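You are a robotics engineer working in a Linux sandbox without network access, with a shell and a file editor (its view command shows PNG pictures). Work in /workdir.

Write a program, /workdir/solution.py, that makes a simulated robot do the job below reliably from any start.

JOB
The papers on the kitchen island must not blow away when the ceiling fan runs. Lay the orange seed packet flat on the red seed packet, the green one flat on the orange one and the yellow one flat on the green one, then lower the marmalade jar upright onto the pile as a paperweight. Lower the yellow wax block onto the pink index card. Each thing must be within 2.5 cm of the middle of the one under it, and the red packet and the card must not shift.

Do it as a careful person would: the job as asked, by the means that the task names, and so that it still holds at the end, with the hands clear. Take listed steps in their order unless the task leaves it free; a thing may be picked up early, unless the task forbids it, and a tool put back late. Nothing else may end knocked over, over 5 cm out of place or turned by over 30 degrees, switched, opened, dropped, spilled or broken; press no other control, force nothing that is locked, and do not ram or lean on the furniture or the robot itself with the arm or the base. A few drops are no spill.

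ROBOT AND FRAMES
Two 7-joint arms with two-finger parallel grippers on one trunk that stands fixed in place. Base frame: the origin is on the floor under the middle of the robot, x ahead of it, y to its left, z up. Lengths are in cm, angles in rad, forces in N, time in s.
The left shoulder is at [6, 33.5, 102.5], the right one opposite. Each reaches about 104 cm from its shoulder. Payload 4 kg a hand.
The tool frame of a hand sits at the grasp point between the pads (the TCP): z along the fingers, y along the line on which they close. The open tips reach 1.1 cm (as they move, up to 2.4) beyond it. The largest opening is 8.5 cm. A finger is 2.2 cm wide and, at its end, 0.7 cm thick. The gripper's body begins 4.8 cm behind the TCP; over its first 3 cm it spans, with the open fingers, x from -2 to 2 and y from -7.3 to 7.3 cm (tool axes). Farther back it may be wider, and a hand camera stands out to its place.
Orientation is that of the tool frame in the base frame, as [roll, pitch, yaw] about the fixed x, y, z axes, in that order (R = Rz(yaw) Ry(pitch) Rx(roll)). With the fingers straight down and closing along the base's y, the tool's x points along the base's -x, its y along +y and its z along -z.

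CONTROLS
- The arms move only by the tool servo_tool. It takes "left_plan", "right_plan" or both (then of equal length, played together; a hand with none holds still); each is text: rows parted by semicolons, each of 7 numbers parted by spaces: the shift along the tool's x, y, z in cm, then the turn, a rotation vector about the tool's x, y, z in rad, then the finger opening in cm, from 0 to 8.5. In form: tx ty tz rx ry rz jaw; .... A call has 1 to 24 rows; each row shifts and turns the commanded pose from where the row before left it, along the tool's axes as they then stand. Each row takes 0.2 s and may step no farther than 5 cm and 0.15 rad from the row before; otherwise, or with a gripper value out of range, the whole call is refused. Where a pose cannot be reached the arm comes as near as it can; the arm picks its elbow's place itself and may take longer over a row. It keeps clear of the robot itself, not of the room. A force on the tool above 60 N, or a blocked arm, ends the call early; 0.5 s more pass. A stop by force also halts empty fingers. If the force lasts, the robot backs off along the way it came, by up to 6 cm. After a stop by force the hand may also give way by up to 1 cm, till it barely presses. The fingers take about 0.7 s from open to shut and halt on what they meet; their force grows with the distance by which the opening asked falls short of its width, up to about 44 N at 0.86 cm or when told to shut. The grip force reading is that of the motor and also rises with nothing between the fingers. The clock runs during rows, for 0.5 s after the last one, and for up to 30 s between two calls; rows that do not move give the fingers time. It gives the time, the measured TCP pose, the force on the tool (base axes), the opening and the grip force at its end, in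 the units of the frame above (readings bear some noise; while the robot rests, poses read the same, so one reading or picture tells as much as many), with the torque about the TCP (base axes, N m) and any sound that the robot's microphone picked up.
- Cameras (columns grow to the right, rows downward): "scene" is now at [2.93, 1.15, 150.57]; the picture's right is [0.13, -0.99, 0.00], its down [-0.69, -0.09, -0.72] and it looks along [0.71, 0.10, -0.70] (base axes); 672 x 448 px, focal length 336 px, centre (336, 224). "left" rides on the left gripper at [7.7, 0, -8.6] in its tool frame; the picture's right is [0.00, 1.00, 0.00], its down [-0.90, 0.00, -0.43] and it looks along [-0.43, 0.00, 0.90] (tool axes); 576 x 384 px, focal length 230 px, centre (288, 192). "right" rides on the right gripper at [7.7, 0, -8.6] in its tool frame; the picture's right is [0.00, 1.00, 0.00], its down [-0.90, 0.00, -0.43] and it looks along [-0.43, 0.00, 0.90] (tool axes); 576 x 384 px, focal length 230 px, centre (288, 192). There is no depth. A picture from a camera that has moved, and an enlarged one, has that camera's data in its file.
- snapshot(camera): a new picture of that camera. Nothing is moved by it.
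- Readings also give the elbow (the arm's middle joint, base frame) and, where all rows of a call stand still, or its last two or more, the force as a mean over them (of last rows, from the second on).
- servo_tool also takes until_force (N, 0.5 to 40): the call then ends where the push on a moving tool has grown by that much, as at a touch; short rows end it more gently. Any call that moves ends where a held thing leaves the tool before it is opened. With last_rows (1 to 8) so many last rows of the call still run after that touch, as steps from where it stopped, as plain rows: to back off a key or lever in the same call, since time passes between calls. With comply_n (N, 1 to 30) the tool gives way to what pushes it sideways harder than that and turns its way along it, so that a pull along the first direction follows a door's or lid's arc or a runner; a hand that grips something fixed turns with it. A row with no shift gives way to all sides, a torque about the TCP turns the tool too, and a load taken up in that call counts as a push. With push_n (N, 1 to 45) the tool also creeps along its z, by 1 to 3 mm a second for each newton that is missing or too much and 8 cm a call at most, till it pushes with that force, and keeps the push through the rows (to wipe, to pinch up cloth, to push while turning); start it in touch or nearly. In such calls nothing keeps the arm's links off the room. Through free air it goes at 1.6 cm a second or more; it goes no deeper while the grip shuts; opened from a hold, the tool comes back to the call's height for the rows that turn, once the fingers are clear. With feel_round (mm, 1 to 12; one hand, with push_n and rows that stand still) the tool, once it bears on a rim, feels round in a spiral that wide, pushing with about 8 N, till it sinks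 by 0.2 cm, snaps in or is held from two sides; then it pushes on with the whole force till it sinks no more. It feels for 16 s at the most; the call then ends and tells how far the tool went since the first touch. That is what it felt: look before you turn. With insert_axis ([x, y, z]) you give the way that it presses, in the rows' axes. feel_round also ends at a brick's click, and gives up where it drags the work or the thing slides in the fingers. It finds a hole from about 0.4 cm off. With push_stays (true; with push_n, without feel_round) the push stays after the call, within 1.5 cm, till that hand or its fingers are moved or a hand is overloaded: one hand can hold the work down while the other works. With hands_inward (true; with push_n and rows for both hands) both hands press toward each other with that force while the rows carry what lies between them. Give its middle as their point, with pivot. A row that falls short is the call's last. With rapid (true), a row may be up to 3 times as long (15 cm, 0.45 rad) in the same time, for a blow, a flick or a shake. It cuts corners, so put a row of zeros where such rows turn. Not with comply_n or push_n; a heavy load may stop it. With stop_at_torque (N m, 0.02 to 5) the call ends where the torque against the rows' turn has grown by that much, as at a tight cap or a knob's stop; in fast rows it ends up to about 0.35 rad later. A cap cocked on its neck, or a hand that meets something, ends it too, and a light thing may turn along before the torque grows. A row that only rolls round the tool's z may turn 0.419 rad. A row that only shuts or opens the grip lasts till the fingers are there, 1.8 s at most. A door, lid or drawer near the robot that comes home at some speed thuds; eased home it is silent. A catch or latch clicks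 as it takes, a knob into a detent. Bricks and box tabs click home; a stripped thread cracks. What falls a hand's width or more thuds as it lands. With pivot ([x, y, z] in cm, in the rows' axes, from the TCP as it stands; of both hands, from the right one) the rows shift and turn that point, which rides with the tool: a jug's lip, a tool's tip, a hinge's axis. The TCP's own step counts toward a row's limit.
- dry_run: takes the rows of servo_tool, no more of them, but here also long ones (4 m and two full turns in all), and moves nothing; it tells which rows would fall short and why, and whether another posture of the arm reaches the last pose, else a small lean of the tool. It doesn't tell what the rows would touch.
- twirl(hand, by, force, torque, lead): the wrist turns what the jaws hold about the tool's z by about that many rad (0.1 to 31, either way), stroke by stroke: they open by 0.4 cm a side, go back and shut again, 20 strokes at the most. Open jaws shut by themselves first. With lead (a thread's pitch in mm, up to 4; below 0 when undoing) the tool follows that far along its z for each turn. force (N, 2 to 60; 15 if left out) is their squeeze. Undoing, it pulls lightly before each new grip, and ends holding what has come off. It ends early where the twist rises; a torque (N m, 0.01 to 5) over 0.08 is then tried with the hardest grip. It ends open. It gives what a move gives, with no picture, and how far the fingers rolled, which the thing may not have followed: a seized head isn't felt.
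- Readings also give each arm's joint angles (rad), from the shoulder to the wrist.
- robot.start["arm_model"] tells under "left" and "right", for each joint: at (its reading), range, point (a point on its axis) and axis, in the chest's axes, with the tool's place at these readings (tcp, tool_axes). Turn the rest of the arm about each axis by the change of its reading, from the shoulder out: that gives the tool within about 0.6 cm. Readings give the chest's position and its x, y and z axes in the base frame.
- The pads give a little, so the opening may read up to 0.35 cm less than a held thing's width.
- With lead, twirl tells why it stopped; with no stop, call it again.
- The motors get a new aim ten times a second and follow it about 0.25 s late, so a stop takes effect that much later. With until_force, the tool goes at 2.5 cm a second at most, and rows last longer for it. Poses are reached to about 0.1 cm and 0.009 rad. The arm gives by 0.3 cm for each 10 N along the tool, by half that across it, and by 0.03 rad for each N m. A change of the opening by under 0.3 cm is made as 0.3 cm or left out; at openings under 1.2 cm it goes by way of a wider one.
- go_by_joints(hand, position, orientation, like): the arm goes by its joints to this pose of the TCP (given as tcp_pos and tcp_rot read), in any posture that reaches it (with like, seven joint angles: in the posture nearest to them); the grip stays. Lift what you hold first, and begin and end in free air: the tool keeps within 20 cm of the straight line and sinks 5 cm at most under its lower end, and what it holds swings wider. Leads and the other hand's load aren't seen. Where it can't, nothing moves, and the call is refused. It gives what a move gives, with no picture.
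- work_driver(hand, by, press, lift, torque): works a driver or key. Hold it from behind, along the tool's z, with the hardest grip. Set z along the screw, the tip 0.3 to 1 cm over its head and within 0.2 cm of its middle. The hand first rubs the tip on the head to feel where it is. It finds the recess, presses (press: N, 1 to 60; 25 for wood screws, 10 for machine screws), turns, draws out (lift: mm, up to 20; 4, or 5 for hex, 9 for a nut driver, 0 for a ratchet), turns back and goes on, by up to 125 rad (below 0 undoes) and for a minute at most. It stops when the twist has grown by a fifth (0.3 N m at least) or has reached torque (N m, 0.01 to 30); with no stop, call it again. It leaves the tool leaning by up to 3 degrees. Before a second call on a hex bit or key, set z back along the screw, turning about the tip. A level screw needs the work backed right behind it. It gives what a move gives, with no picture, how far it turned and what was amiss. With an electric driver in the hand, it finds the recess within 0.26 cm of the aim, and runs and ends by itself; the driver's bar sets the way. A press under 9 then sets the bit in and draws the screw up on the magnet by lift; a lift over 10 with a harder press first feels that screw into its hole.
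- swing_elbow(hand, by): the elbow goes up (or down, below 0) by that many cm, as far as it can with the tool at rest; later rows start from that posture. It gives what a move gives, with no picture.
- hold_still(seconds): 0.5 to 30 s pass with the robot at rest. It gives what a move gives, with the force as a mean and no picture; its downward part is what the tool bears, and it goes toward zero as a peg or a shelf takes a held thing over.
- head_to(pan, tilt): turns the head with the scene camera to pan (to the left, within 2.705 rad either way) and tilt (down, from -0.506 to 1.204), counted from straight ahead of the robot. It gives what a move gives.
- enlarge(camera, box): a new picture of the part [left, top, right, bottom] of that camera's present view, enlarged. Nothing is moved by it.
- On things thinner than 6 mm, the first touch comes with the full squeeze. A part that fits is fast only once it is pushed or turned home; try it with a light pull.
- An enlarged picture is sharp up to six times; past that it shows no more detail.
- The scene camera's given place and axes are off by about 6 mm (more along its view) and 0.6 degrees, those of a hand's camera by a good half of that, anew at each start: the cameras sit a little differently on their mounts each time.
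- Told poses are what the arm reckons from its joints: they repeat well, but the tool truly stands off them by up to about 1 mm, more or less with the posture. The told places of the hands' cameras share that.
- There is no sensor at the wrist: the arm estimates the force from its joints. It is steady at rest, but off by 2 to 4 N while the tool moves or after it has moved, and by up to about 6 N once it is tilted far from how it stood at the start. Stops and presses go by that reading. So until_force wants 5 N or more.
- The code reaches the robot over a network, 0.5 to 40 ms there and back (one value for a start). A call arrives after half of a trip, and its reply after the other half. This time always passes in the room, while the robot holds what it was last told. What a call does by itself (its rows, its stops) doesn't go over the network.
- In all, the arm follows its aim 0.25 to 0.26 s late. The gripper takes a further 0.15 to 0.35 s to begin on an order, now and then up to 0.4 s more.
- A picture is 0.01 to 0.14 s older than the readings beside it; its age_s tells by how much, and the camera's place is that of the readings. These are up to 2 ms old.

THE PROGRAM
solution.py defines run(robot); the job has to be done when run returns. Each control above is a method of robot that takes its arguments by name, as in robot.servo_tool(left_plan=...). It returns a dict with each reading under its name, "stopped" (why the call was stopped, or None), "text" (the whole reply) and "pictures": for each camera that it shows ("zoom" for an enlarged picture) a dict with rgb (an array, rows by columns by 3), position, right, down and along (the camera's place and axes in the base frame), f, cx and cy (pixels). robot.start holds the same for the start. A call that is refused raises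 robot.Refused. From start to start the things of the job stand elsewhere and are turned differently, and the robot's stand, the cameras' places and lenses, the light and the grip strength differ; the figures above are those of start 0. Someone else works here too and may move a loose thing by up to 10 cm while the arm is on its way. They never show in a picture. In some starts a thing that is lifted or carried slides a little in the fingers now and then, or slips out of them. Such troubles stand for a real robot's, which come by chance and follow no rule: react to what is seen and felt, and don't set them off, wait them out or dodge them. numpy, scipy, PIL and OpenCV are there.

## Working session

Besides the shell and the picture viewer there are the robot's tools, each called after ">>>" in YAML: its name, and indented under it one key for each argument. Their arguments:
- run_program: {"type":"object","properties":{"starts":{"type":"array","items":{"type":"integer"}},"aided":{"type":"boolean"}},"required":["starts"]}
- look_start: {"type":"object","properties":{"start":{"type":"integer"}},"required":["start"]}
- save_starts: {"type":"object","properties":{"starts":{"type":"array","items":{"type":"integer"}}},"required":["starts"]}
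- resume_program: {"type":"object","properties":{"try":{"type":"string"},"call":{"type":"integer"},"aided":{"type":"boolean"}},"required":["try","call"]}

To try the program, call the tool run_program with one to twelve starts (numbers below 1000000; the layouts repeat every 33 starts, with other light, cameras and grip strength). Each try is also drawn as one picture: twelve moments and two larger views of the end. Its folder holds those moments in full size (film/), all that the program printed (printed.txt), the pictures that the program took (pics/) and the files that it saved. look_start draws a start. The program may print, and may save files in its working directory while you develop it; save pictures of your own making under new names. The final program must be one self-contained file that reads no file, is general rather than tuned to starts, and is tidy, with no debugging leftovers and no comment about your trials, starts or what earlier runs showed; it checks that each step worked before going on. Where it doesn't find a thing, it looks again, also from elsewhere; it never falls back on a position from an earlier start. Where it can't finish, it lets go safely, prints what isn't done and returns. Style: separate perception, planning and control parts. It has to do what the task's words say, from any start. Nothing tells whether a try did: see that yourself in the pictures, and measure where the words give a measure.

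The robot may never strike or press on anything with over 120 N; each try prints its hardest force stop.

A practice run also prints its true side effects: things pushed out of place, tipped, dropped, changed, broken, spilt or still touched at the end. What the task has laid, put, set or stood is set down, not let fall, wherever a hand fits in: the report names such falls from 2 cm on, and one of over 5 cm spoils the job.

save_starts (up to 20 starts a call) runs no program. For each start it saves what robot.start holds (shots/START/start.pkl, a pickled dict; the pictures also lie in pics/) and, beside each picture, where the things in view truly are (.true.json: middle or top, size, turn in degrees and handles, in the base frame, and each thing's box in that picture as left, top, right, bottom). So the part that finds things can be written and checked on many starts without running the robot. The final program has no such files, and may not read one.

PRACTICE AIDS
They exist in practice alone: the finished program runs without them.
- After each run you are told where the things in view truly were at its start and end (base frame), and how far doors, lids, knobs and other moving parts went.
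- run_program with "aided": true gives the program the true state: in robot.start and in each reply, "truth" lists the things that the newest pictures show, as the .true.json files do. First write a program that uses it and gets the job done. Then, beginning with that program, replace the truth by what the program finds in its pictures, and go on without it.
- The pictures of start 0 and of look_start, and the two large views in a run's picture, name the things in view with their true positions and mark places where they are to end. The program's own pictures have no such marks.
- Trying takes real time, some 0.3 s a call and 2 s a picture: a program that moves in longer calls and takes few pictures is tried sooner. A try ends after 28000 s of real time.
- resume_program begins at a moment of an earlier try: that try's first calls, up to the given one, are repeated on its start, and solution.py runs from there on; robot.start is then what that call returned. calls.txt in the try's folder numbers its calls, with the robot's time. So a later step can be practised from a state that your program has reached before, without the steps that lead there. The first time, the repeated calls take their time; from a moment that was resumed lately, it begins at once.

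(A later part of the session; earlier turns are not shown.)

```bash
cd /workdir; cat src/e_job.py; cat src/b_truth.py; cat src/z_dev.py
```

```text
# ======================================================================================
# The job
# ======================================================================================

ALLOWED_OFFSET = 2.5
GOOD_OFFSET = 1.5  # leaves room for the error of measuring
EASY = 3.3  # cost of a transfer above which it pays to make room first
SQUEEZE = {JAR: 5.0, BLOCK: 4.4, **{name: 6.8 for name in PACKETS}}  # openings asked in a grip


class Job:
    def __init__(self, robot):
        self.link = Link(robot)
        self.arms = {side: Arm(self.link, side) for side in SIDES}
        self.world = World()
        self.eyes = Eyes(self.link)
        self.loads = {}
        self.done = []
        self.refused = []

    # ---- Getting about

    def rise(self, arm):
        """Take an empty hand up to where it is clear over all things."""
        if arm.pose[Z] > self.world.top + LOOK_HEIGHT - 1.0:
            return
        self.travel(arm, look_pose(self.world, arm.side, arm.pose[:2]))

    def travel(self, arm, pose, settle=0):
        path = free_path(self.world, arm.side, arm.pose, pose, arm.opening)
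        if path is None:
            path = [raised(arm.pose, max(self.world.top + 14.0 - arm.pose[Z], 0)),
                    raised(pose, max(self.world.top + 14.0 - pose[Z], 0)), pose]
        arm.follow(path, settle=settle)

    def soar(self, arm, pose):
        """Go to a pose high over all things."""
        self.rise(arm)
        if arm.is_at(pose, 12.0, 0.4):
            arm.follow([pose])
            return
        try:
            arm.jump(pose)
        except Setback:
            arm.follow([pose])

    def park(self, keep=None):
        for side, arm in self.arms.items():
            if side != keep and not arm.is_at(park_pose(self.world, side), 2.0, 0.2):
                self.soar(arm, park_pose(self.world, side))

    def nearest_side(self, xy):
        """The hand to look at a place with: the nearer one, unless the other is at work and near."""
        def effort(side):
            parked = self.arms[side].is_at(park_pose(self.world, side), 2.0, 0.2)
            distance = np.linalg.norm(xy - shoulder_of(side)[:2])
            return 0.1 * distance + over(distance, 80.0) + 3.0 * parked
        return min(SIDES, key=effort)

    # ---- Looking

    def look(self, arm):
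        """Bring the world up to date from a hand's camera. Returns the names of the things seen."""
        return self.eyes.look(self.world, arm, self.loads.get(arm.side))

    def look_over(self, side, xy):
        self.park(keep=side)
        self.soar(self.arms[side], look_pose(self.world, side, xy))
        return self.look(self.arms[side])

    def survey(self):
        self.park()
        return self.eyes.survey(self.world)

    def inspect(self, name, side=None):
        """Measure a thing with a hand's camera, and search for it if it is not where it was."""
        def seen_in_place(side):
            if name not in self.world.things:
                return False
            xy = self.world.things[name].xy
            return name in self.look_over(side or self.nearest_side(xy), xy)

        if seen_in_place(side) or (name in self.survey() and seen_in_place(side)):
            return
        low, high = self.world.corners.min(0), self.world.corners.max(0)
        for across, ahead in product((0.85, 0.5, 0.15), (0.3, 0.75)):
            xy = low + (high - low) * [ahead, across]
            if name in self.look_over(self.nearest_side(xy), xy) and seen_in_place(side):
                return
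        raise Impasse(f"the {name} is not to be found")

    def feel_top(self):
        """Measure the island's height by touching a bare spot."""
        for goal in free_spots(self.world, JAR, self.world.things[ORANGE].xy):
            side = self.nearest_side(goal.xy)
            tilts = TILTS[TILTS > 0.1]
            poses = np.array([[*goal.xy, self.world.top + tip_drop(WIDE_OPEN, tilt),
                               look_pose(self.world, side, goal.xy)[HEADING], tilt] for tilt in tilts])
            costs = pose_costs(self.world, side, poses, 4.0) + tilts
            if costs.min() > 1.0:
                continue
            arm, pose = self.arms[side], poses[np.argmin(costs)]
            self.look_over(side, goal.xy)
            if np.isinf(pose_costs(self.world, side, pose[None], 4.0)[0]):
                continue
            self.travel(arm, raised(pose, 2.0))
            touched = arm.feel_down(pose[Z] - 3.0)
            change = arm.pose[Z] - pose[Z]
            arm.follow([raised(arm.pose, 2.5)], speed=8.0)
            if touched:
                self.world.top += change
                for thing in self.world.things.values():
                    thing.z += change
                return

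    # ---- Handling

    def bias(self, grip):
        """Extra cost of a grip: for leaving the present pose, or because it did not work before."""
        arm = self.arms[grip.side]
        change = np.abs(grip.pose - arm.pose)
        cost = 0.0 if change[:2].max() < 0.6 and change[3:].max() < 0.06 else 0.4
        cost += 0.5 * arm.is_at(park_pose(self.world, grip.side), 2.0, 0.2)
        for other in self.refused:
            change = np.abs(grip.pose - other.pose)
            if other.side == grip.side and change[:2].max() < 1.5 and change[3:].max() < 0.1:
                cost += 3.0
        return cost

    def line_up(self, name, goal):
        """Bring a hand just over a thing, following it by sight. Returns the grip to be made."""
        watcher = None
        for _ in range(7):
            grip = transfer(self.world, name, goal, self.bias)
            if grip is None:
                raise Setback(f"there is no free grip on the {name}")
            arm, hover = self.arms[grip.side], raised(grip.pose, hover_rise(name))
            if watcher is not arm:
                self.inspect(name, grip.side)
                watcher = arm
            elif not arm.is_at(hover, 0.7, 0.06):
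                self.travel(arm, hover, settle=2)
                if name not in self.look(arm):
                    watcher = None
            else:
                load = Load.of(self.world.things[name], grip.pose)
                release = delivery(self.world, grip.side, grip.pose, load, goal)
                if arm.can_follow([grip.pose, *release.path, release.pose]):
                    return grip
                self.refused.append(grip)
        raise Setback(f"the hand could not be lined up with the {name}")

    def take(self, name, grip):
        arm, thing = self.arms[grip.side], self.world.things[name]
        arm.follow([raised(grip.pose, hover_rise(name))], speed=5.0, settle=1)
        if thing.flat:  # the fingertips go down to the island, beside the long edges
            arm.feel_down(grip.pose[Z] - 0.4)
            blocked = arm.pose[Z] > grip.pose[Z] + 0.13
        else:
            blocked = arm.feel_down(grip.pose[Z], step=0.4) and arm.pose[Z] > grip.pose[Z] + 0.4
        if blocked:
            self.refused.append(grip)
            raise Setback(f"the fingers met something on the way down to the {name}")
        arm.set_jaws(SQUEEZE[name])
        if not arm.holding:
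            self.refused.append(grip)
            raise Setback(f"the fingers missed the {name}")
        load = Load.of(thing, arm.measured_pose(arm.pose[HEADING]))
        self.loads[arm.side] = replace(load, offset=load.offset * [1, 0], turn=0.0)

    def watch_load(self, arm):
        """Check that the load is still held, and measure how it sits in the fingers now."""
        load = self.loads[arm.side]
        self.world.things[load.name] = load.thing_at(arm.pose)
        if not arm.holding:
            raise Setback(f"the {load.name} slipped out of the fingers")
        if load.name in self.look(arm):
            self.loads[arm.side] = Load.of(self.world.things[load.name],
                                           arm.measured_pose(arm.pose[HEADING]))
        return self.loads[arm.side]

    def deliver(self, arm, goal_of):
        """Carry the load over its goal, which is asked for anew after each look, and set it down."""
        arm.follow([raised(arm.pose, 2.2)], speed=5.0, settle=1)
        for _ in range(5):
            load, goal = self.watch_load(arm), goal_of()
            miss = goal.xy - load.thing_at(arm.pose).xy
            if np.linalg.norm(miss) < 1.0:
                arm.follow([arm.pose + np.append(miss, [0, 0, 0])], speed=5.0, settle=1)
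                self.set_down(arm, goal.z)
                return
            release = delivery(self.world, arm.side, arm.pose, load, goal)
            if release is None:
                break
            arm.follow(release.path, speed=12.0, settle=1)
        raise Setback(f"the {load.name} could not be brought to its place")

    def set_down(self, arm, level):
        """Lower the load until it is borne, let go, and draw the hand up clear of it."""
        load = self.loads[arm.side]
        if arm.pose[Z] - load.drop > level + 2.5:
            arm.feel_down(level + load.drop + 2.0, step=0.5)
        borne = arm.feel_down(level + load.drop - 1.2)
        self.world.things[load.name] = replace(load.thing_at(arm.pose), z=level)
        if borne and load.name in PACKETS:  # the fingertips must not drag what lies under them
            arm.follow([raised(arm.pose, 0.12)], speed=2.0)
        self.let_go(arm, self.world.things[load.name])

    def let_go(self, arm, thing):
        self.loads.pop(arm.side, None)
        arm.set_jaws(WIDE_OPEN)
        clear = max(thing.top + tip_drop(WIDE_OPEN, arm.pose[TILT]) + 1.5, arm.pose[Z] + 1.0)
        arm.follow([raised(arm.pose, clear - arm.pose[Z])], speed=7.0)

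    def move(self, name, goal_of):
        """Take a thing, set it on a goal and look at the result."""
        grip = self.line_up(name, goal_of())
        self.take(name, grip)
        self.deliver(self.arms[grip.side], goal_of)
        self.inspect(name, grip.side)

    def slide(self, name):
        """Press on a thing with the fingertips and slide it to where it can be taken."""
        self.inspect(name)
        press = slide(self.world, name)
        if press is None:
            return
        arm, start = self.arms[press.side], self.world.things[name].xy
        self.inspect(name, press.side)
        hover = raised(press.pose, 2.0)
        self.travel(arm, hover, settle=2)
        if name not in self.look(arm) or np.linalg.norm(self.world.things[name].xy - start) > 1.2:
            raise Setback(f"the {name} is no longer where it was")
        arm.set_jaws(SLIDE_OPENING)
        if arm.feel_down(press.pose[Z] - 0.5):
            arm.drag(press.path[0])
        arm.follow([raised(arm.pose, 2.5)], speed=5.0)
        arm.set_jaws(WIDE_OPEN)
        self.inspect(name, press.side)

    def recover(self):
        """After a setback: set down what is held, open the hands and take them up."""
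        for arm in self.arms.values():
            load = self.loads.get(arm.side)
            if load and arm.holding:
                self.set_down(arm, self.world.top)
            elif load:
                self.world.things[load.name] = replace(load.thing_at(arm.pose), z=self.world.top)
                self.let_go(arm, self.world.things[load.name])
            elif arm.pose[Z] < self.world.top + LOOK_HEIGHT - 1.0:
                if arm.opening < WIDE_OPEN:
                    arm.set_jaws(WIDE_OPEN)
                arm.follow([raised(arm.pose, 2.5)], speed=7.0)

    # ---- The steps

    def offset(self, name, base):
        return np.linalg.norm(self.world.things[name].xy - self.world.things[base].xy)

    def stack(self, name, base):
        def goal_of():
            under = self.world.things[base]
            return Goal(under.xy, under.top, None if name == JAR else under.yaw)

        for _ in range(8):
            try:
                grip = transfer(self.world, name, goal_of())
                if grip is None and slide(self.world, name):
                    self.slide(name)
                    continue
                self.move(name, goal_of)
            except Setback as setback:
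                print(f"Setback: {setback}")
                self.recover()
                self.inspect(name)
            if self.offset(name, base) < GOOD_OFFSET:
                return
        raise Impasse(f"the {name} could not be set on the {base}")

    def work(self):
        self.survey()
        for name in SIZES:
            if name not in self.world.things or not self.world.things[name].close_up:
                self.inspect(name)
        self.feel_top()
        for name, base in STEPS:
            self.stack(name, base)
            self.done.append(name)
        self.survey()


def run(robot):
    job = Job(robot)
    job.work()

class Eyes:
    def __init__(self, link): self.link=link
    def look(self, world, arm, load):
        self.link.picture(arm.side); return self.upd(world)
    def survey(self, world):
        pic=self.link.picture('scene'); self.upd(world)
        c=np.mean([t.xy for t in world.things.values()],0)
        d=np.append(c,88)-pic['position']
        r=self.link.call('head_to',pan=float(np.arctan2(d[1],d[0])),tilt=float(np.arctan2(-d[2],np.hypot(*d[:2]))))
        pic=self.link.picture('scene'); seen=self.upd(world)
        if world.corners is None:
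            P=np.array([t.xy for t in world.things.values()]); lo=P.min(0)-5; hi=P.max(0)+5
            world.corners=np.array([[lo[0],lo[1]],[hi[0],lo[1]],[hi[0],hi[1]],[lo[0],hi[1]]])
            for t in world.things.values(): t.close_up=False
        D=at_height(c+np.array([[-26,-48],[26,-48],[26,48],[-26,48]]),88)-pic['position']
        uv=np.column_stack([D@pic['right'],D@pic['down']])/(D@pic['along'])[:,None]*pic['f']+[pic['cx'],pic['cy']]
        self.link.picture('scene',[*np.maximum(uv.min(0)-[0,20],0),*np.minimum(uv.max(0),[672,448])])
        return seen
    def upd(self, world):
        seen=set()
        for t in self.link.readings['truth']:
            if t['name'] in NAMES:
                th=from_truth(t); old=world.things.get(th.name)
                if old is not None and np.linalg.norm(old.xy-th.xy)>0.4: print('      moved',th.name,old.xy,'->',th.xy,round(th.z-88,1),'tilt',t['tilt'])
                elif t['tilt']: print('      tilted',t)
                th.z+=world.top-88
                world.things[th.name]=th; seen.add(th.name)
        return seen

# ---- development hooks
import pickle, copy
np.set_printoptions(precision=2,suppress=True,linewidth=170)
NAMES={'carrot seed packet':ORANGE,'tomato seed packet':RED,'bean seed packet':GREEN,'corn seed packet':YELLOW,'marmalade jar':JAR,'beeswax block':BLOCK,'batch card':CARD}
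def from_truth(t):
    n=NAMES[t['name']]
    return Thing(n,np.array(t['centre'][:2]),np.radians(t['yaw']+(90 if n in PACKETS else 0)),t['centre'][2]-SIZES[n][2]/2,True)
_J=[]; _LOG=[]
_ji=Job.__init__
def _init(self,robot): _ji(self,robot); _J.append(self)
Job.__init__=_init
_pic=Link.picture
def _picture(self,camera,box=None):
    p=_pic(self,camera,box); j=_J[0]
    _LOG.append(dict(cam=camera,box=box,pic={k:v for k,v in p.items() if k!='rgb'},png=cv2.imencode('.png',p['rgb'])[1],
        read={k:v for k,v in self.readings.items() if k not in('pictures','text','arm_model')},
        world=dict(top=j.world.top,corners=j.world.corners,things={n:dict(vars(t)) for n,t in copy.deepcopy(j.world.things).items()}),
        loads={s:dict(vars(l)) for s,l in j.loads.items()},done=list(j.done),pose={s:a.pose.copy() for s,a in j.arms.items()},opening={s:a.opening for s,a in j.arms.items()}))
    return p
Link.picture=_picture
def _trace(cls,name,fmt):
    f=getattr(cls,name)
    def g(self,*a,**k):
        r=f(self,*a,**k); print('%6.1f'%_J[0].link.readings['time_s'],name,fmt(self,r,*a,**k)); return r
    setattr(cls,name,g)
def _p(p): return '(%.2f %.2f %.2f h%.0f t%.0f)'%(p[0],p[1],p[2]-88,np.degrees(p[3]),np.degrees(p[4]))
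def _st(a):
    e=a.measured_pose(a.pose[3])-a.pose; R=a.link.readings
    return '%s %s err %s F %s w %.2f g %.0f'%(a.side[0],_p(a.pose),e[:3],R[a.side+'_ft_force'],a.width,R[a.side+'_grip_force'])
_trace(Arm,'feel_down',lambda s,r,lowest,**k:'%s low %.2f %s'%(r,lowest-88,_st(s)))
_trace(Arm,'set_jaws',lambda s,r,o:'%.1f %s'%(o,_st(s)))
_trace(Arm,'drag',lambda s,r,e:'%s %s'%(r,_st(s)))
_trace(Arm,'follow',lambda s,r,p,**k:'%d %s'%(len(p),_st(s)))
_trace(Arm,'jump',lambda s,r,p:_st(s))
_trace(Arm,'can_follow',lambda s,r,p:'%s %s'%(r,'' if r else s.link.readings['text']))
_trace(Job,'line_up',lambda s,r,n,g:'%s %s cost %.1f'%(n,_p(r.pose),r.cost))
_trace(Job,'watch_load',lambda s,r,a:'%s off %s turn %.0f drop %.2f'%(r.name,r.offset,np.degrees(wrap(r.turn,np.pi)),r.drop))
_trace(Job,'feel_top',lambda s,r:'%.2f'%s.world.top)
_trace(Job,'stack',lambda s,r,n,b:'DONE %s %.2f'%(n,s.offset(n,b)))
_trace(Job,'look',lambda s,r,a:'#%d %s %s'%(len(_LOG)-1,a.side[0],sorted(x.split()[0][:3] for x in r)))
_run=run
def run(robot):
    try: _run(robot)
    finally: pickle.dump(_LOG,open('log.pkl','wb'))
```

```bash
cd /workdir; grep -E "moved|tilted|Setback" runs/007*/printed.txt | cut -c1-220 | head -80; ls runs/007_start12
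```

```text
runs/007_start1/printed.txt:Setback: the fingers met something on the way down to the wax block
runs/007_start11/printed.txt:      tilted {'name': 'bean seed packet', 'centre': [89.5, 40.6, 89.9], 'size': [7.5, 11.0, 0.4], 'yaw': -90.0, 'tilt': 1, 'foot_top_z': [89.6, 90.1]}
runs/007_start11/printed.txt:      tilted {'name': 'bean seed packet', 'centre': [77.6, 7.3, 90.7], 'size': [7.5, 11.0, 0.4], 'yaw': -105.0, 'tilt': 1, 'foot_top_z': [90.4, 91.0]}
runs/007_start12/printed.txt:Setback: the right arm did not get there: stopped in row 8 (right hand): the held thing left the tool; the commanded pose is now the measured one
runs/007_start12/printed.txt:      moved orange packet [47.34  0.72] -> [46.7  3.5] 0.0 tilt 0
runs/007_start12/printed.txt:Setback: the right arm did not get there: stopped in row 6 (right hand): the held thing left the tool; the commanded pose is now the measured one
runs/007_start12/printed.txt:      moved yellow packet [ 59.84 -30.71] -> [ 62.7 -27.8] 0.0 tilt 0
runs/007_start12/printed.txt:      tilted {'name': 'corn seed packet', 'centre': [50.4, -11.8, 91.2], 'size': [7.5, 11.0, 0.4], 'yaw': -152.0, 'tilt': 1, 'foot_top_z': [90.9, 91.4]}
runs/007_start12/printed.txt:Setback: the right arm did not get there: stopped in row 5 (right hand): the held thing left the tool; the commanded pose is now the measured one
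runs/007_start12/printed.txt:      moved marmalade jar [61.18 -7.6 ] -> [61.7 -7.7] -0.0 tilt 0
runs/007_start12/printed.txt:      moved orange packet [ 50.3 -12. ] -> [ 43.7 -14.3] 0.4 tilt 0
runs/007_start12/printed.txt:      moved red packet [ 50.3 -12. ] -> [ 43.7 -14.3] 0.0 tilt 0
runs/007_start12/printed.txt:      moved green packet [ 50.3 -12. ] -> [ 43.7 -14.3] 0.8 tilt 0
runs/007_start12/printed.txt:      moved yellow packet [ 50.3 -12. ] -> [ 43.6 -14.3] 1.2 tilt 0
runs/007_start12/printed.txt:      moved orange packet [ 43.7 -14.3] -> [ 43.3 -14.5] 0.4 tilt 0
runs/007_start12/printed.txt:      moved red packet [ 43.7 -14.3] -> [ 43.3 -14.5] 0.0 tilt 0
runs/007_start12/printed.txt:      moved green packet [ 43.7 -14.3] -> [ 43.3 -14.5] 0.8 tilt 0
runs/007_start14/printed.txt:      moved orange packet [28.3 36.6] -> [27.9 28.6] 0.0 tilt 0
runs/007_start2/printed.txt:      moved orange packet [56.4 32.8] -> [63.3 29.1] 0.0 tilt 0
runs/007_start2/printed.txt:      tilted {'name': 'bean seed packet', 'centre': [59.7, 41.0, 90.8], 'size': [7.5, 11.0, 0.4], 'yaw': -93.0, 'tilt': 1, 'foot_top_z': [90.5, 91.1]}
runs/007_start20/printed.txt:      moved yellow packet [ 78.1 -25.8] -> [ 72.3 -31.7] 0.0 tilt 0
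runs/007_start25/printed.txt:      moved orange packet [43.3 29.9] -> [50.3 30.8] 0.0 tilt 0
runs/007_start28/printed.txt:Setback: the left arm did not get there: out of reach
runs/007_start28/printed.txt:      moved green packet [89.4 41.7] -> [85.2 41.1] 0.0 tilt 0
runs/007_start3/printed.txt:      tilted {'name': 'bean seed packet', 'centre': [74.7, 40.3, 89.7], 'size': [7.5, 11.0, 0.4], 'yaw': -90.0, 'tilt': 1, 'foot_top_z': [89.4, 90.0]}
runs/007_start3/printed.txt:      tilted {'name': 'bean seed packet', 'centre': [79.3, 24.9, 90.8], 'size': [7.5, 11.0, 0.4], 'yaw': -60.0, 'tilt': 1, 'foot_top_z': [90.6, 91.1]}
runs/007_start4/printed.txt:      tilted {'name': 'beeswax block', 'centre': [50.5, -16.0, 92.4], 'size': [8.0, 5.6, 2.6], 'yaw': 34.0, 'tilt': 3, 'foot_top_z': [90.9, 93.9]}
runs/007_start6/printed.txt:      moved marmalade jar [71.6  9. ] -> [76.6  6.2] -0.0 tilt 0
runs/007_start9/printed.txt:      tilted {'name': 'bean seed packet', 'centre': [52.8, 33.0, 90.6], 'size': [7.5, 11.0, 0.4], 'yaw': -135.0, 'tilt': 3, 'foot_top_z': [90.1, 91.1]}
runs/007_start9/printed.txt:      moved yellow packet [78.  6.] -> [76.2 13.4] 0.0 tilt 0
runs/007_start9/printed.txt:      tilted {'name': 'corn seed packet', 'centre': [52.7, 33.0, 91.0], 'size': [7.5, 11.0, 0.4], 'yaw': -135.0, 'tilt': 3, 'foot_top_z': [90.5, 91.5]}
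calls.txt
film
film.png
log.pkl
pics
printed.txt
solution.py
```

```bash
cd /workdir; cut -c1-170 runs/007_start12/printed.txt | head -150
```

```text
   7.8 jump l (24.00 66.00 24.00 h57 t0) err [0.01 0.   0.04] F [0.5, 0.2, 0.7] w 8.52 g 0
  15.8 jump r (24.00 -66.00 24.00 h-57 t0) err [ 0.01 -0.02 -0.01] F [0.5, 0.4, -0.3] w 8.52 g 0
  21.2 jump r (57.20 -15.70 18.00 h19 t19) err [ 0.03  0.05 -0.05] F [-1.3, 1.2, -0.4] w 8.52 g 0
  21.2 look #3 r ['gre', 'ind', 'mar', 'ora', 'red', 'wax', 'yel']
  22.7 jump r (51.65 -0.72 18.00 h36 t21) err [ 0.    0.02 -0.02] F [0.0, 0.0, -1.3] w 8.52 g 0
  22.7 look #4 r ['gre', 'ind', 'mar', 'ora', 'red', 'wax', 'yel']
  24.2 follow 1 r (57.80 3.70 3.23 h36 t10) err [-0.02  0.03 -0.05] F [0.6, 1.0, 0.8] w 8.52 g 0
  28.7 feel_down True low -1.77 r (57.75 3.69 1.05 h36 t10) err [0. 0. 0.] F [-0.8, -0.1, 0.3] w 8.52 g 0
  29.7 follow 1 r (57.75 3.69 3.55 h36 t10) err [-0.02 -0.03  0.03] F [-0.3, 0.4, 0.1] w 8.52 g 0
  29.7 feel_top 87.82
  31.5 follow 1 r (51.61 -0.73 17.82 h36 t21) err [-0.07 -0.07 -0.05] F [-1.7, -0.1, -0.8] w 8.52 g 0
  32.8 jump r (40.50 6.52 17.82 h49 t17) err [-0.05  0.    0.01] F [0.1, -0.5, 0.4] w 8.52 g 0
  32.8 look #5 r ['gre', 'ind', 'mar', 'ora', 'red', 'wax', 'yel']
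  35.5 follow 1 r (44.80 11.50 3.17 h-0 t0) err [-0.03 -0.03 -0.  ] F [0.4, 0.4, -1.0] w 8.52 g 0
  35.5 look #6 r ['gre', 'ind', 'mar', 'ora', 'red', 'wax', 'yel']
  35.5 can_follow True 
  35.5 line_up orange packet (44.80 11.50 0.97 h-0 t0) cost 0.4
  36.4 follow 1 r (44.80 11.50 3.17 h-0 t0) err [-0.03 -0.03  0.01] F [0.5, 0.4, -1.0] w 8.52 g 0
  40.5 feel_down False low 0.57 r (44.80 11.50 0.57 h-0 t0) err [ 0.04 -0.02  0.32] F [-0.1, 1.2, 3.5] w 8.55 g 0
  42.6 set_jaws 6.8 r (44.80 11.50 0.57 h-0 t0) err [ 0.13 -0.01  0.74] F [-0.7, -1.1, 8.2] w 7.47 g 22
  44.0 follow 1 r (44.80 11.50 2.77 h-0 t0) err [-0.03 -0.02  0.11] F [-0.5, 1.1, 0.4] w 7.47 g 22
  44.0 look #7 r ['gre', 'ind', 'mar', 'ora', 'red', 'wax', 'yel']
  44.0 watch_load orange packet off [-0.07  0.12] turn 0 drop 1.46
Setback: the right arm did not get there: stopped in row 8 (right hand): the held thing left the tool; the commanded pose is now the measured one
  47.8 set_jaws 8.5 r (47.34 0.58 3.60 h-29 t0) err [0.   0.02 0.  ] F [0.0, -0.9, 0.3] w 8.52 g 0
  48.5 follow 1 r (47.34 0.58 4.60 h-29 t0) err [-0.04  0.   -0.01] F [-0.7, 0.9, -0.6] w 8.52 g 0
  51.2 follow 1 r (43.29 -2.76 17.82 h40 t13) err [-0.05 -0.02 -0.01] F [-0.4, 0.0, -0.4] w 8.52 g 0
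  51.9 follow 1 r (43.28 -2.64 17.82 h40 t13) err [ 0.    0.03 -0.01] F [-1.1, -0.3, -1.0] w 8.52 g 0
      moved orange packet [47.34  0.72] -> [46.7  3.5] 0.0 tilt 0
  51.9 look #8 r ['gre', 'ind', 'mar', 'ora', 'red', 'wax', 'yel']
  53.0 follow 1 r (42.58 -0.25 17.82 h42 t14) err [-0.05  0.02 -0.01] F [0.0, 0.1, -0.1] w 8.52 g 0
  53.0 look #9 r ['gre', 'ind', 'mar', 'ora', 'red', 'wax', 'yel']
  55.9 follow 1 r (46.70 3.50 3.17 h-21 t0) err [-0.02  0.02  0.02] F [0.0, 1.0, -0.9] w 8.52 g 0
  55.9 look #10 r ['gre', 'ind', 'mar', 'ora', 'red', 'wax', 'yel']
  55.9 can_follow True 
  55.9 line_up orange packet (46.70 3.50 0.97 h-21 t0) cost 0.3
  56.8 follow 1 r (46.70 3.50 3.17 h-21 t0) err [-0.03  0.02  0.05] F [0.1, 0.9, -0.9] w 8.52 g 0
  61.2 feel_down True low 0.57 r (46.63 3.52 0.93 h-21 t0) err [0. 0. 0.] F [-0.2, 0.7, 1.6] w 8.52 g 0
  63.2 set_jaws 6.8 r (46.63 3.52 0.93 h-21 t0) err [ 0.09 -0.01  0.38] F [-0.2, -1.3, 6.1] w 7.47 g 22
  64.5 follow 1 r (46.63 3.52 3.13 h-21 t0) err [0.02 0.02 0.01] F [0.1, 0.7, -0.6] w 7.47 g 22
  64.5 look #11 r ['gre', 'ind', 'mar', 'ora', 'red', 'wax', 'yel']
  64.5 watch_load orange packet off [-0.01  0.17] turn 0 drop 1.52
  67.3 follow 2 r (50.16 -12.09 3.54 h-62 t0) err [-0.01 -0.01  0.04] F [0.3, 0.2, -0.8] w 7.47 g 22
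  67.3 look #12 r ['gre', 'ind', 'mar', 'ora', 'red', 'wax', 'yel']
  67.3 watch_load orange packet off [-0.06  0.09] turn -0 drop 1.56
  68.3 follow 1 r (50.25 -12.10 3.54 h-62 t0) err [ 0.01 -0.03 -0.04] F [-0.1, 0.3, -0.4] w 7.47 g 22
  71.9 feel_down True low 0.58 r (50.24 -12.10 1.72 h-62 t0) err [0. 0. 0.] F [1.4, 0.8, 1.3] w 7.47 g 22
  72.6 follow 1 r (50.24 -12.10 1.84 h-62 t0) err [-0.02 -0.01 -0.02] F [0.8, 1.2, -0.1] w 7.47 g 22
  74.5 set_jaws 8.5 r (50.24 -12.10 1.84 h-62 t0) err [-0.01 -0.01 -0.01] F [-0.2, 0.6, 0.2] w 8.52 g 0
  75.2 follow 1 r (50.24 -12.10 3.17 h-62 t0) err [ 0.02 -0.01  0.04] F [0.2, -0.5, -0.5] w 8.52 g 0
  78.2 follow 1 r (46.43 -13.94 17.82 h26 t10) err [ 0.03 -0.02  0.01] F [1.3, 0.1, -1.1] w 8.52 g 0
  78.9 follow 1 r (46.46 -13.86 17.82 h26 t10) err [ 0.01 -0.01 -0.01] F [1.1, 0.2, -0.9] w 8.52 g 0
  78.9 look #13 r ['gre', 'ind', 'mar', 'ora', 'red', 'wax', 'yel']
  78.9 stack DONE orange packet 0.00
  83.9 jump r (24.00 -66.00 23.82 h-57 t0) err [ 0.   -0.01 -0.  ] F [0.5, 1.0, -0.1] w 8.52 g 0
  88.0 jump l (70.32 10.71 17.82 h-20 t25) err [-0.02 -0.08  0.06] F [0.3, 0.2, 2.9] w 8.52 g 0
  88.0 look #14 l ['gre', 'ind', 'mar', 'ora', 'red', 'wax', 'yel']
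  90.1 follow 1 l (78.80 7.70 3.54 h-0 t25) err [-0.03  0.02 -0.04] F [0.2, -0.3, 1.6] w 8.52 g 0
  90.1 look #15 l ['gre', 'ind', 'mar', 'ora', 'red', 'wax', 'yel']
  90.1 can_follow True 
  90.1 line_up green packet (78.80 7.70 1.34 h-0 t25) cost 1.2
  91.0 follow 1 l (78.80 7.70 3.54 h-0 t25) err [-0.04  0.03 -0.  ] F [0.1, -0.3, 1.7] w 8.52 g 0
  95.3 feel_down True low 0.94 l (78.80 7.71 1.46 h-0 t25) err [0. 0. 0.] F [-0.7, -0.1, 2.8] w 8.52 g 0
  97.3 set_jaws 6.8 l (78.80 7.71 1.46 h-0 t25) err [0.03 0.01 0.37] F [-1.0, 0.2, 5.6] w 7.47 g 22
  98.6 follow 1 l (78.80 7.71 3.66 h-0 t25) err [ 0.01 -0.01  0.01] F [0.7, -0.6, 1.9] w 7.47 g 21
  98.6 look #16 l ['gre', 'ind', 'mar', 'ora', 'red', 'wax', 'yel']
  98.6 watch_load green packet off [-0.01  0.  ] turn -0 drop 2.05
 103.2 follow 3 l (50.30 -12.01 4.47 h-62 t25) err [-0.02  0.02 -0.02] F [-2.0, -1.5, 1.3] w 7.47 g 22
 103.2 look #17 l ['gre', 'ind', 'mar', 'ora', 'red', 'wax', 'yel']
 103.2 watch_load green packet off [0.02 0.01] turn 0 drop 2.03
 104.2 follow 1 l (50.28 -11.99 4.47 h-62 t25) err [ 0.    0.   -0.03] F [-2.0, -1.3, 1.5] w 7.47 g 22
 107.9 feel_down True low 1.45 l (50.31 -12.05 2.61 h-62 t25) err [0. 0. 0.] F [-0.1, -3.1, 4.6] w 7.47 g 22
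 108.7 follow 1 l (50.31 -12.05 2.73 h-62 t25) err [-0.03  0.02 -0.02] F [0.1, -3.3, 2.8] w 7.47 g 22
 110.6 set_jaws 8.5 l (50.31 -12.05 2.73 h-62 t25) err [-0.03  0.01 -0.02] F [0.1, -3.1, 3.1] w 8.52 g 0
 111.3 follow 1 l (50.31 -12.05 3.94 h-62 t25) err [-0.02  0.06  0.01] F [-0.3, -1.4, 1.8] w 8.49 g 0
 112.7 follow 1 l (45.06 -6.66 17.82 h-46 t20) err [-0.02  0.14 -0.04] F [-2.3, -2.5, 0.0] w 8.49 g 0
 113.4 follow 1 l (45.08 -6.66 17.82 h-46 t20) err [-0.01  0.09 -0.02] F [-2.8, -1.6, 1.4] w 8.49 g 0
 113.4 look #18 l ['gre', 'ind', 'mar', 'ora', 'red', 'wax', 'yel']
 113.4 stack DONE green packet 0.00
 118.5 jump l (24.00 66.00 23.82 h57 t0) err [-0.04 -0.01  0.05] F [1.1, 0.2, -0.1] w 8.49 g 0
 122.2 jump r (59.81 -24.83 17.82 h9 t19) err [-0.02  0.03 -0.03] F [0.1, -1.2, -0.6] w 8.52 g 0
 122.2 look #19 r ['gre', 'ind', 'mar', 'ora', 'red', 'wax', 'yel']
 124.3 follow 2 r (70.80 -23.70 3.17 h-0 t0) err [0.   0.03 0.06] F [0.7, 1.3, -1.2] w 8.52 g 0
 124.3 look #20 r ['gre', 'ind', 'mar', 'ora', 'red', 'wax', 'yel']
 124.3 can_follow True 
 124.3 line_up yellow packet (70.80 -23.70 0.97 h-0 t0) cost 2.4
 125.2 follow 1 r (70.80 -23.70 3.17 h-0 t0) err [0.   0.02 0.05] F [0.7, 1.2, -1.1] w 8.52 g 0
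 129.3 feel_down False low 0.57 r (70.80 -23.70 0.57 h-0 t0) err [ 0.02 -0.02  0.3 ] F [0.2, 0.9, 2.9] w 8.52 g 1
 131.7 set_jaws 6.8 r (70.80 -23.70 0.57 h-0 t0) err [0.05 0.01 0.73] F [-0.3, -0.3, 6.1] w 7.47 g 22
 133.0 follow 1 r (70.80 -23.70 2.77 h-0 t0) err [0.01 0.   0.09] F [0.1, 0.4, -1.0] w 7.47 g 22
 133.0 look #21 r ['gre', 'ind', 'mar', 'ora', 'red', 'wax', 'yel']
 133.0 watch_load yellow packet off [-4.11 -0.  ] turn 0 drop 1.44
Setback: the right arm did not get there: stopped in row 6 (right hand): the held thing left the tool; the commanded pose is now the measured one
 136.8 set_jaws 8.5 r (63.90 -30.08 4.30 h9 t0) err [0.02 0.02 0.02] F [0.5, 0.9, -1.0] w 8.52 g 0
 137.6 follow 1 r (63.90 -30.08 5.30 h9 t0) err [ 0.04  0.03 -0.03] F [0.5, 0.7, -0.5] w 8.52 g 0
 138.9 follow 1 r (57.65 -30.45 17.82 h3 t16) err [-0.08  0.01 -0.02] F [-0.3, -0.6, 0.5] w 8.52 g 0
 139.6 follow 1 r (54.52 -30.99 17.82 h3 t14) err [ 0.05  0.01 -0.  ] F [-0.4, -0.6, 0.0] w 8.52 g 0
      moved yellow packet [ 59.84 -30.71] -> [ 62.7 -27.8] 0.0 tilt 0
 139.6 look #22 r ['gre', 'ind', 'mar', 'ora', 'red', 'wax', 'yel']
 140.6 follow 1 r (56.70 -28.40 17.82 h6 t16) err [-0.01  0.02 -0.03] F [-0.2, 1.2, -0.8] w 8.52 g 0
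 140.6 look #23 r ['gre', 'ind', 'mar', 'ora', 'red', 'wax', 'yel']
 142.4 follow 1 r (62.70 -27.80 3.17 h4 t0) err [-0.04 -0.02 -0.03] F [0.2, 0.6, 0.1] w 8.52 g 0
 142.4 look #24 r ['gre', 'ind', 'mar', 'ora', 'red', 'wax', 'yel']
 142.4 can_follow True 
 142.4 line_up yellow packet (62.70 -27.80 0.97 h4 t0) cost 0.4
 143.3 follow 1 r (62.70 -27.80 3.17 h4 t0) err [-0.03 -0.02 -0.  ] F [0.2, 0.5, 0.1] w 8.52 g 0
 147.4 feel_down False low 0.57 r (62.70 -27.80 0.57 h4 t0) err [ 0.04 -0.01  0.34] F [-0.8, 0.9, 3.6] w 8.52 g 0
 149.8 set_jaws 6.8 r (62.70 -27.80 0.57 h4 t0) err [0.14 0.01 0.75] F [-1.0, 0.3, 9.2] w 7.47 g 23
 151.1 follow 1 r (62.70 -27.80 2.77 h4 t0) err [0.02 0.04 0.02] F [1.1, 0.8, -0.4] w 7.47 g 21
 151.1 look #25 r ['gre', 'ind', 'mar', 'ora', 'red', 'wax', 'yel']
 151.1 watch_load yellow packet off [-0.12 -0.03] turn -0 drop 1.47
 154.9 follow 3 r (50.39 -12.09 4.29 h-62 t0) err [-0.03  0.04 -0.01] F [0.2, 0.3, -0.5] w 7.47 g 21
      tilted {'name': 'corn seed packet', 'centre': [50.4, -11.8, 91.2], 'size': [7.5, 11.0, 0.4], 'yaw': -152.0, 'tilt': 1, 'foot_top_z': [90.9, 91.4]}
 154.9 look #26 r ['gre', 'ind', 'mar', 'ora', 'red', 'wax', 'yel']
 154.9 watch_load yellow packet off [-0.2   0.15] turn -0 drop 1.46
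 155.9 follow 1 r (50.26 -12.25 4.29 h-62 t0) err [-0.04 -0.01  0.03] F [1.0, 1.5, -0.7] w 7.47 g 22
 159.9 feel_down True low 1.28 r (50.30 -12.24 2.52 h-62 t0) err [0. 0. 0.] F [0.0, 0.2, 0.9] w 7.47 g 22
 160.6 follow 1 r (50.30 -12.24 2.64 h-62 t0) err [-0.04  0.   -0.05] F [0.3, 1.0, -0.8] w 7.47 g 22
 162.6 set_jaws 8.5 r (50.30 -12.24 2.64 h-62 t0) err [-0.03 -0.01 -0.05] F [-0.2, 0.6, -0.3] w 8.52 g 0
 163.3 follow 1 r (50.30 -12.24 3.97 h-62 t0) err [-0.1   0.01 -0.08] F [0.1, 1.2, -0.9] w 8.52 g 0
 166.2 follow 1 r (46.49 -14.07 17.82 h26 t10) err [-0.09  0.01 -0.02] F [0.1, -0.1, -0.8] w 8.52 g 0
 166.9 follow 1 r (46.50 -13.85 17.82 h26 t10) err [-0.06 -0.03 -0.07] F [-0.6, 0.3, -0.4] w 8.52 g 0
 166.9 look #27 r ['gre', 'ind', 'mar', 'ora', 'red', 'wax', 'yel']
 166.9 stack DONE yellow packet 0.00
 168.2 follow 1 r (57.20 -15.70 17.82 h19 t19) err [-0.    0.01 -0.07] F [-0.2, 0.8, -1.2] w 8.52 g 0
 168.2 look #28 r ['gre', 'ind', 'mar', 'ora', 'red', 'wax', 'yel']
 170.5 follow 1 r (63.80 -13.40 12.27 h-15 t0) err [-0.1   0.01 -0.12] F [0.0, 0.8, 0.6] w 8.52 g 0
 170.5 look #29 r ['gre', 'ind', 'mar', 'ora', 'red', 'wax', 'yel']
 170.5 can_follow True 
 170.5 line_up marmalade jar (63.80 -13.40 6.27 h-15 t0) cost 0.0
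 171.3 follow 1 r (63.80 -13.40 12.27 h-15 t0) err [-0.1  -0.01 -0.07] F [-0.1, 0.8, 0.9] w 8.52 g 0
 174.9 feel_down False low 6.27 r (63.80 -13.40 6.27 h-15 t0) err [-0.07  0.03 -0.09] F [0.1, 1.1, -1.1] w 8.52 g 0
 176.8 set_jaws 5.0 r (63.80 -13.40 6.27 h-15 t0) err [-0.08 -0.03 -0.06] F [1.3, -2.0, 0.9] w 6.81 g 23
 178.1 follow 1 r (63.80 -13.40 8.47 h-15 t0) err [-0.07  0.06 -0.12] F [-0.5, -0.2, -4.1] w 6.81 g 23
 178.1 look #30 r ['gre', 'ind', 'mar', 'ora', 'red', 'wax', 'yel']
 178.1 watch_load marmalade jar off [0.06 0.06] turn 21 drop 6.38
Setback: the right arm did not get there: stopped in row 5 (right hand): the held thing left the tool; the commanded pose is now the measured one
 181.1 feel_down True low 8.20 r (61.11 -7.64 9.74 h-15 t0) err [0. 0. 0.] F [0.2, 0.6, -0.9] w 5.67 g 23
 182.5 feel_down True low 5.00 r (61.11 -7.64 9.74 h-15 t0) err [0. 0. 0.] F [0.0, 0.3, -1.0] w 5.67 g 23
 184.6 set_jaws 8.5 r (61.11 -7.64 9.74 h-15 t0) err [0. 0. 0.] F [-0.2, 0.5, -1.3] w 8.52 g 0
 185.6 follow 1 r (61.11 -7.64 11.87 h-15 t0) err [-0.04  0.03  0.02] F [0.5, 1.0, -1.0] w 8.52 g 0
 187.4 follow 1 r (54.85 -10.58 17.82 h25 t18) err [-0.09 -0.01  0.01] F [-0.5, 0.4, -0.7] w 8.52 g 0
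 188.2 follow 1 r (54.90 -10.55 17.82 h25 t19) err [-0.05 -0.05 -0.01] F [-0.1, 0.6, -1.2] w 8.52 g 0
      moved marmalade jar [61.18 -7.6 ] -> [61.7 -7.7] -0.0 tilt 0
 188.2 look #31 r ['gre', 'ind', 'mar', 'ora', 'red', 'wax', 'yel']
 189.1 follow 1 r (55.32 -10.66 17.82 h25 t19) err [-0.04 -0.    0.01] F [0.0, 1.1, -0.3] w 8.52 g 0
 189.1 look #32 r ['gre', 'ind', 'mar', 'ora', 'red', 'wax', 'yel']
 192.5 follow 1 r (61.70 -7.70 12.27 h-60 t0) err [ 0.01 -0.04 -0.  ] F [1.0, 1.3, -0.3] w 8.52 g 0
 192.5 look #33 r ['gre', 'ind', 'mar', 'ora', 'red', 'wax', 'yel']
 192.5 can_follow True 
```

```bash
cd /workdir; cut -c1-190 runs/007_start12/printed.txt | sed -n 151,260p; grep -n -B8 -A3 Setback runs/007_start1/printed.txt runs/007_start28/printed.txt | cut -c1-220
```

```text
 192.5 line_up marmalade jar (61.70 -7.70 6.27 h-60 t0) cost 0.0
 193.4 follow 1 r (61.70 -7.70 12.27 h-60 t0) err [-0.01 -0.03 -0.  ] F [1.1, 1.2, -0.3] w 8.52 g 0
 196.9 feel_down False low 6.27 r (61.70 -7.70 6.27 h-60 t0) err [ 0.03 -0.02 -0.03] F [0.5, 0.5, -0.1] w 8.52 g 0
 199.1 set_jaws 5.0 r (61.70 -7.70 6.27 h-60 t0) err [ 0.02 -0.04 -0.03] F [0.5, 0.0, -0.5] w 6.63 g 23
 200.4 follow 1 r (61.70 -7.70 8.47 h-60 t0) err [-0.01 -0.02 -0.05] F [0.5, 0.0, -2.7] w 6.63 g 22
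 200.4 look #34 r ['gre', 'ind', 'mar', 'ora', 'red', 'wax', 'yel']
 200.4 watch_load marmalade jar off [0.04 0.1 ] turn 66 drop 6.45
 202.6 follow 2 r (50.19 -12.02 9.67 h-60 t0) err [-0.04 -0.01  0.09] F [1.7, 1.1, 4.8] w 5.64 g 22
      moved orange packet [ 50.3 -12. ] -> [ 43.7 -14.3] 0.4 tilt 0
      moved red packet [ 50.3 -12. ] -> [ 43.7 -14.3] 0.0 tilt 0
      moved green packet [ 50.3 -12. ] -> [ 43.7 -14.3] 0.8 tilt 0
      moved yellow packet [ 50.3 -12. ] -> [ 43.6 -14.3] 1.2 tilt 0
 202.6 look #35 r ['gre', 'ind', 'mar', 'ora', 'red', 'wax', 'yel']
 202.6 watch_load marmalade jar off [0.19 0.18] turn 68 drop 9.99
 204.4 follow 2 r (43.35 -14.23 13.21 h-60 t0) err [ 0.01 -0.07 -0.13] F [0.1, -0.5, -5.0] w 5.64 g 22
      moved orange packet [ 43.7 -14.3] -> [ 43.3 -14.5] 0.4 tilt 0
      moved red packet [ 43.7 -14.3] -> [ 43.3 -14.5] 0.0 tilt 0
      moved green packet [ 43.7 -14.3] -> [ 43.3 -14.5] 0.8 tilt 0
 204.4 look #36 r ['gre', 'ind', 'mar', 'ora', 'red', 'wax', 'yel']
 204.4 watch_load marmalade jar off [0.16 0.07] turn 68 drop 10.01
 205.3 follow 1 r (43.16 -14.40 13.21 h-60 t0) err [ 0.04 -0.08 -0.14] F [0.7, 0.0, -3.9] w 5.64 g 23
 208.9 feel_down True low 10.23 r (43.22 -14.48 11.28 h-60 t0) err [0. 0. 0.] F [0.4, 0.0, -1.2] w 5.64 g 22
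 210.8 set_jaws 8.5 r (43.22 -14.48 11.28 h-60 t0) err [-0.07  0.02 -0.05] F [0.1, 0.5, 0.2] w 8.52 g 0
 211.7 follow 1 r (43.22 -14.48 13.47 h-60 t0) err [-0.07  0.04  0.03] F [0.7, 1.5, -1.4] w 8.52 g 0
 214.7 follow 1 r (40.95 -15.64 17.82 h27 t5) err [-0.08  0.07  0.02] F [-0.3, 0.1, 0.0] w 8.52 g 0
 215.4 follow 1 r (41.06 -15.74 17.82 h27 t5) err [-0.1   0.05  0.02] F [-0.3, 0.9, -0.5] w 8.52 g 0
 215.4 look #37 r ['gre', 'ind', 'mar', 'ora', 'red', 'wax', 'yel']
 215.4 stack DONE marmalade jar 0.22
 218.0 jump r (57.76 -43.99 17.82 h-11 t17) err [ 0.02 -0.07  0.05] F [-0.3, 0.7, -1.1] w 8.52 g 0
 218.0 look #38 r ['gre', 'ind', 'mar', 'ora', 'red', 'wax', 'yel']
 221.3 follow 1 r (64.20 -45.30 5.33 h66 t0) err [-0.07  0.04 -0.01] F [0.4, 1.2, -1.1] w 8.52 g 0
 221.3 look #39 r ['gre', 'ind', 'mar', 'ora', 'red', 'wax', 'yel']
 221.3 can_follow True 
 221.3 line_up wax block (64.20 -45.30 2.33 h66 t0) cost 0.1
 222.1 follow 1 r (64.20 -45.30 5.33 h66 t0) err [-0.07  0.04  0.01] F [0.3, 1.3, -1.1] w 8.52 g 0
 224.2 feel_down False low 2.33 r (64.20 -45.30 2.33 h66 t0) err [-0.01  0.04 -0.06] F [-0.3, 0.4, -0.2] w 8.52 g 0
 226.4 set_jaws 4.4 r (64.20 -45.30 2.33 h66 t0) err [-0.02  0.04 -0.04] F [-1.2, 0.4, -0.3] w 5.61 g 23
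 227.7 follow 1 r (64.20 -45.30 4.53 h66 t0) err [ 0.    0.   -0.07] F [-0.5, 0.3, -1.5] w 5.61 g 22
 227.7 look #40 r ['gre', 'ind', 'mar', 'ora', 'red', 'wax', 'yel']
 227.7 watch_load wax block off [-0.05 -0.13] turn -0 drop 2.54
 230.3 follow 2 r (47.78 -40.42 5.76 h77 t0) err [-0.01 -0.05 -0.06] F [0.1, 0.3, -1.7] w 5.61 g 22
 230.3 look #41 r ['gre', 'ind', 'mar', 'ora', 'red', 'wax', 'yel']
 230.3 watch_load wax block off [-0.1  -0.16] turn 0 drop 3.08
 231.3 follow 1 r (47.77 -40.37 5.76 h77 t0) err [ 0.05  0.01 -0.01] F [-0.1, 0.1, -2.6] w 5.61 g 23
 232.2 feel_down False low 5.10 r (47.77 -40.37 5.10 h77 t0) err [-0.03  0.   -0.06] F [1.0, 0.9, -0.6] w 5.61 g 22
 236.0 feel_down True low 1.90 r (47.76 -40.38 3.12 h77 t0) err [0. 0. 0.] F [-0.7, 0.2, -0.4] w 5.61 g 23
 237.9 set_jaws 8.5 r (47.76 -40.38 3.12 h77 t0) err [ 0.   -0.01  0.  ] F [-0.6, 0.4, -0.5] w 8.52 g 0
 238.8 follow 1 r (47.76 -40.38 5.17 h77 t0) err [0.01 0.01 0.03] F [0.6, -0.3, -0.7] w 8.52 g 0
 241.8 follow 1 r (45.12 -39.95 17.82 h-9 t5) err [-0.05  0.04 -0.01] F [-0.9, -0.2, -0.8] w 8.52 g 0
 242.5 follow 1 r (45.22 -40.06 17.82 h-9 t5) err [-0.02 -0.03  0.01] F [-1.1, 0.5, -0.7] w 8.52 g 0
 242.5 look #42 r ['gre', 'ind', 'mar', 'ora', 'red', 'wax', 'yel']
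 242.5 stack DONE wax block 0.00
 245.2 jump r (24.00 -66.00 23.82 h-57 t0) err [-0.05 -0.02  0.01] F [0.5, 0.5, -0.9] w 8.52 g 0
runs/007_start1/printed.txt-110- 167.4 jump r (54.34 -35.57 18.01 h-2 t13) err [0.01 0.04 0.03] F [-0.4, -0.8, 1.2] w 8.48 g 0
runs/007_start1/printed.txt-111- 167.4 look #25 r ['gre', 'ind', 'mar', 'ora', 'red', 'wax', 'yel']
runs/007_start1/printed.txt-112- 169.2 follow 1 r (59.60 -35.80 5.52 h-24 t0) err [-0.02  0.04  0.01] F [-2.4, -2.2, -0.2] w 8.48 g 0
runs/007_start1/printed.txt-113- 169.2 look #26 r ['gre', 'ind', 'mar', 'ora', 'red', 'wax', 'yel']
runs/007_start1/printed.txt-114- 169.2 can_follow True 
runs/007_start1/printed.txt-115- 169.2 line_up wax block (59.60 -35.80 2.52 h-24 t0) cost 0.4
runs/007_start1/printed.txt-116- 170.0 follow 1 r (59.60 -35.80 5.52 h-24 t0) err [-0.03  0.04  0.03] F [-2.6, -2.4, -0.3] w 8.48 g 0
runs/007_start1/printed.txt-117- 171.8 feel_down True low 2.52 r (59.62 -35.79 3.65 h-24 t0) err [0. 0. 0.] F [-1.3, -1.9, -1.8] w 8.48 g 0
runs/007_start1/printed.txt:118:Setback: the fingers met something on the way down to the wax block
runs/007_start1/printed.txt-119- 172.7 follow 1 r (59.62 -35.79 6.15 h-24 t0) err [-0.03  0.02  0.09] F [-1.9, -1.9, -1.7] w 8.48 g 0
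runs/007_start1/printed.txt-120- 174.1 follow 1 r (54.36 -35.57 18.01 h-2 t13) err [-0.09  0.08 -0.02] F [0.3, -1.1, -0.6] w 8.48 g 0
runs/007_start1/printed.txt-121- 174.8 follow 1 r (54.34 -35.57 18.01 h-2 t13) err [-0.02  0.05 -0.01] F [-0.1, -1.4, 1.0] w 8.48 g 0
--
runs/007_start28/printed.txt-50-  75.4 look #14 l ['gre', 'ind', 'mar', 'ora', 'red', 'wax', 'yel']
runs/007_start28/printed.txt-51-  75.4 follow 1 l (80.44 40.82 18.07 h6 t25) err [-0.02  0.1   0.11] F [1.5, 0.2, -0.9] w 8.51 g 0
runs/007_start28/printed.txt-52-  75.4 look #15 l ['gre', 'ind', 'mar', 'ora', 'red', 'wax', 'yel']
runs/007_start28/printed.txt-53-  78.7 follow 2 l (89.40 41.70 4.71 h-45 t50) err [-0.06  0.    0.05] F [1.6, 0.1, -1.4] w 8.51 g 0
runs/007_start28/printed.txt-54-  78.7 look #16 l ['gre', 'ind', 'mar', 'ora', 'red', 'wax', 'yel']
runs/007_start28/printed.txt-55-  81.1 set_jaws 3.0 l (89.40 41.70 4.71 h-45 t50) err [-0.05  0.04  0.1 ] F [0.7, 1.1, -1.8] w 2.97 g 0
runs/007_start28/printed.txt-56-  85.3 feel_down True low 2.21 l (89.35 41.75 2.81 h-45 t50) err [0. 0. 0.] F [2.2, 1.3, 1.0] w 2.97 g 0
runs/007_start28/printed.txt-57-  88.7 drag None l (84.10 40.32 2.74 h-45 t50) err [0. 0. 0.] F [7.2, 0.9, 15.5] w 3.05 g 1
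runs/007_start28/printed.txt:58:Setback: the left arm did not get there: out of reach
runs/007_start28/printed.txt-59-  91.9 set_jaws 8.5 l (83.42 40.17 3.37 h-45 t50) err [-0.02  0.    0.09] F [1.7, 1.5, -1.3] w 8.48 g 0
runs/007_start28/printed.txt-60-  92.8 follow 1 l (83.42 40.17 5.87 h-45 t50) err [-0.04 -0.08  0.1 ] F [0.3, 1.4, -2.1] w 8.48 g 0
runs/007_start28/printed.txt-61-  95.1 follow 1 l (74.45 39.40 18.07 h5 t25) err [-0.03  0.01  0.16] F [1.3, 1.0, -1.3] w 8.48 g 0
```

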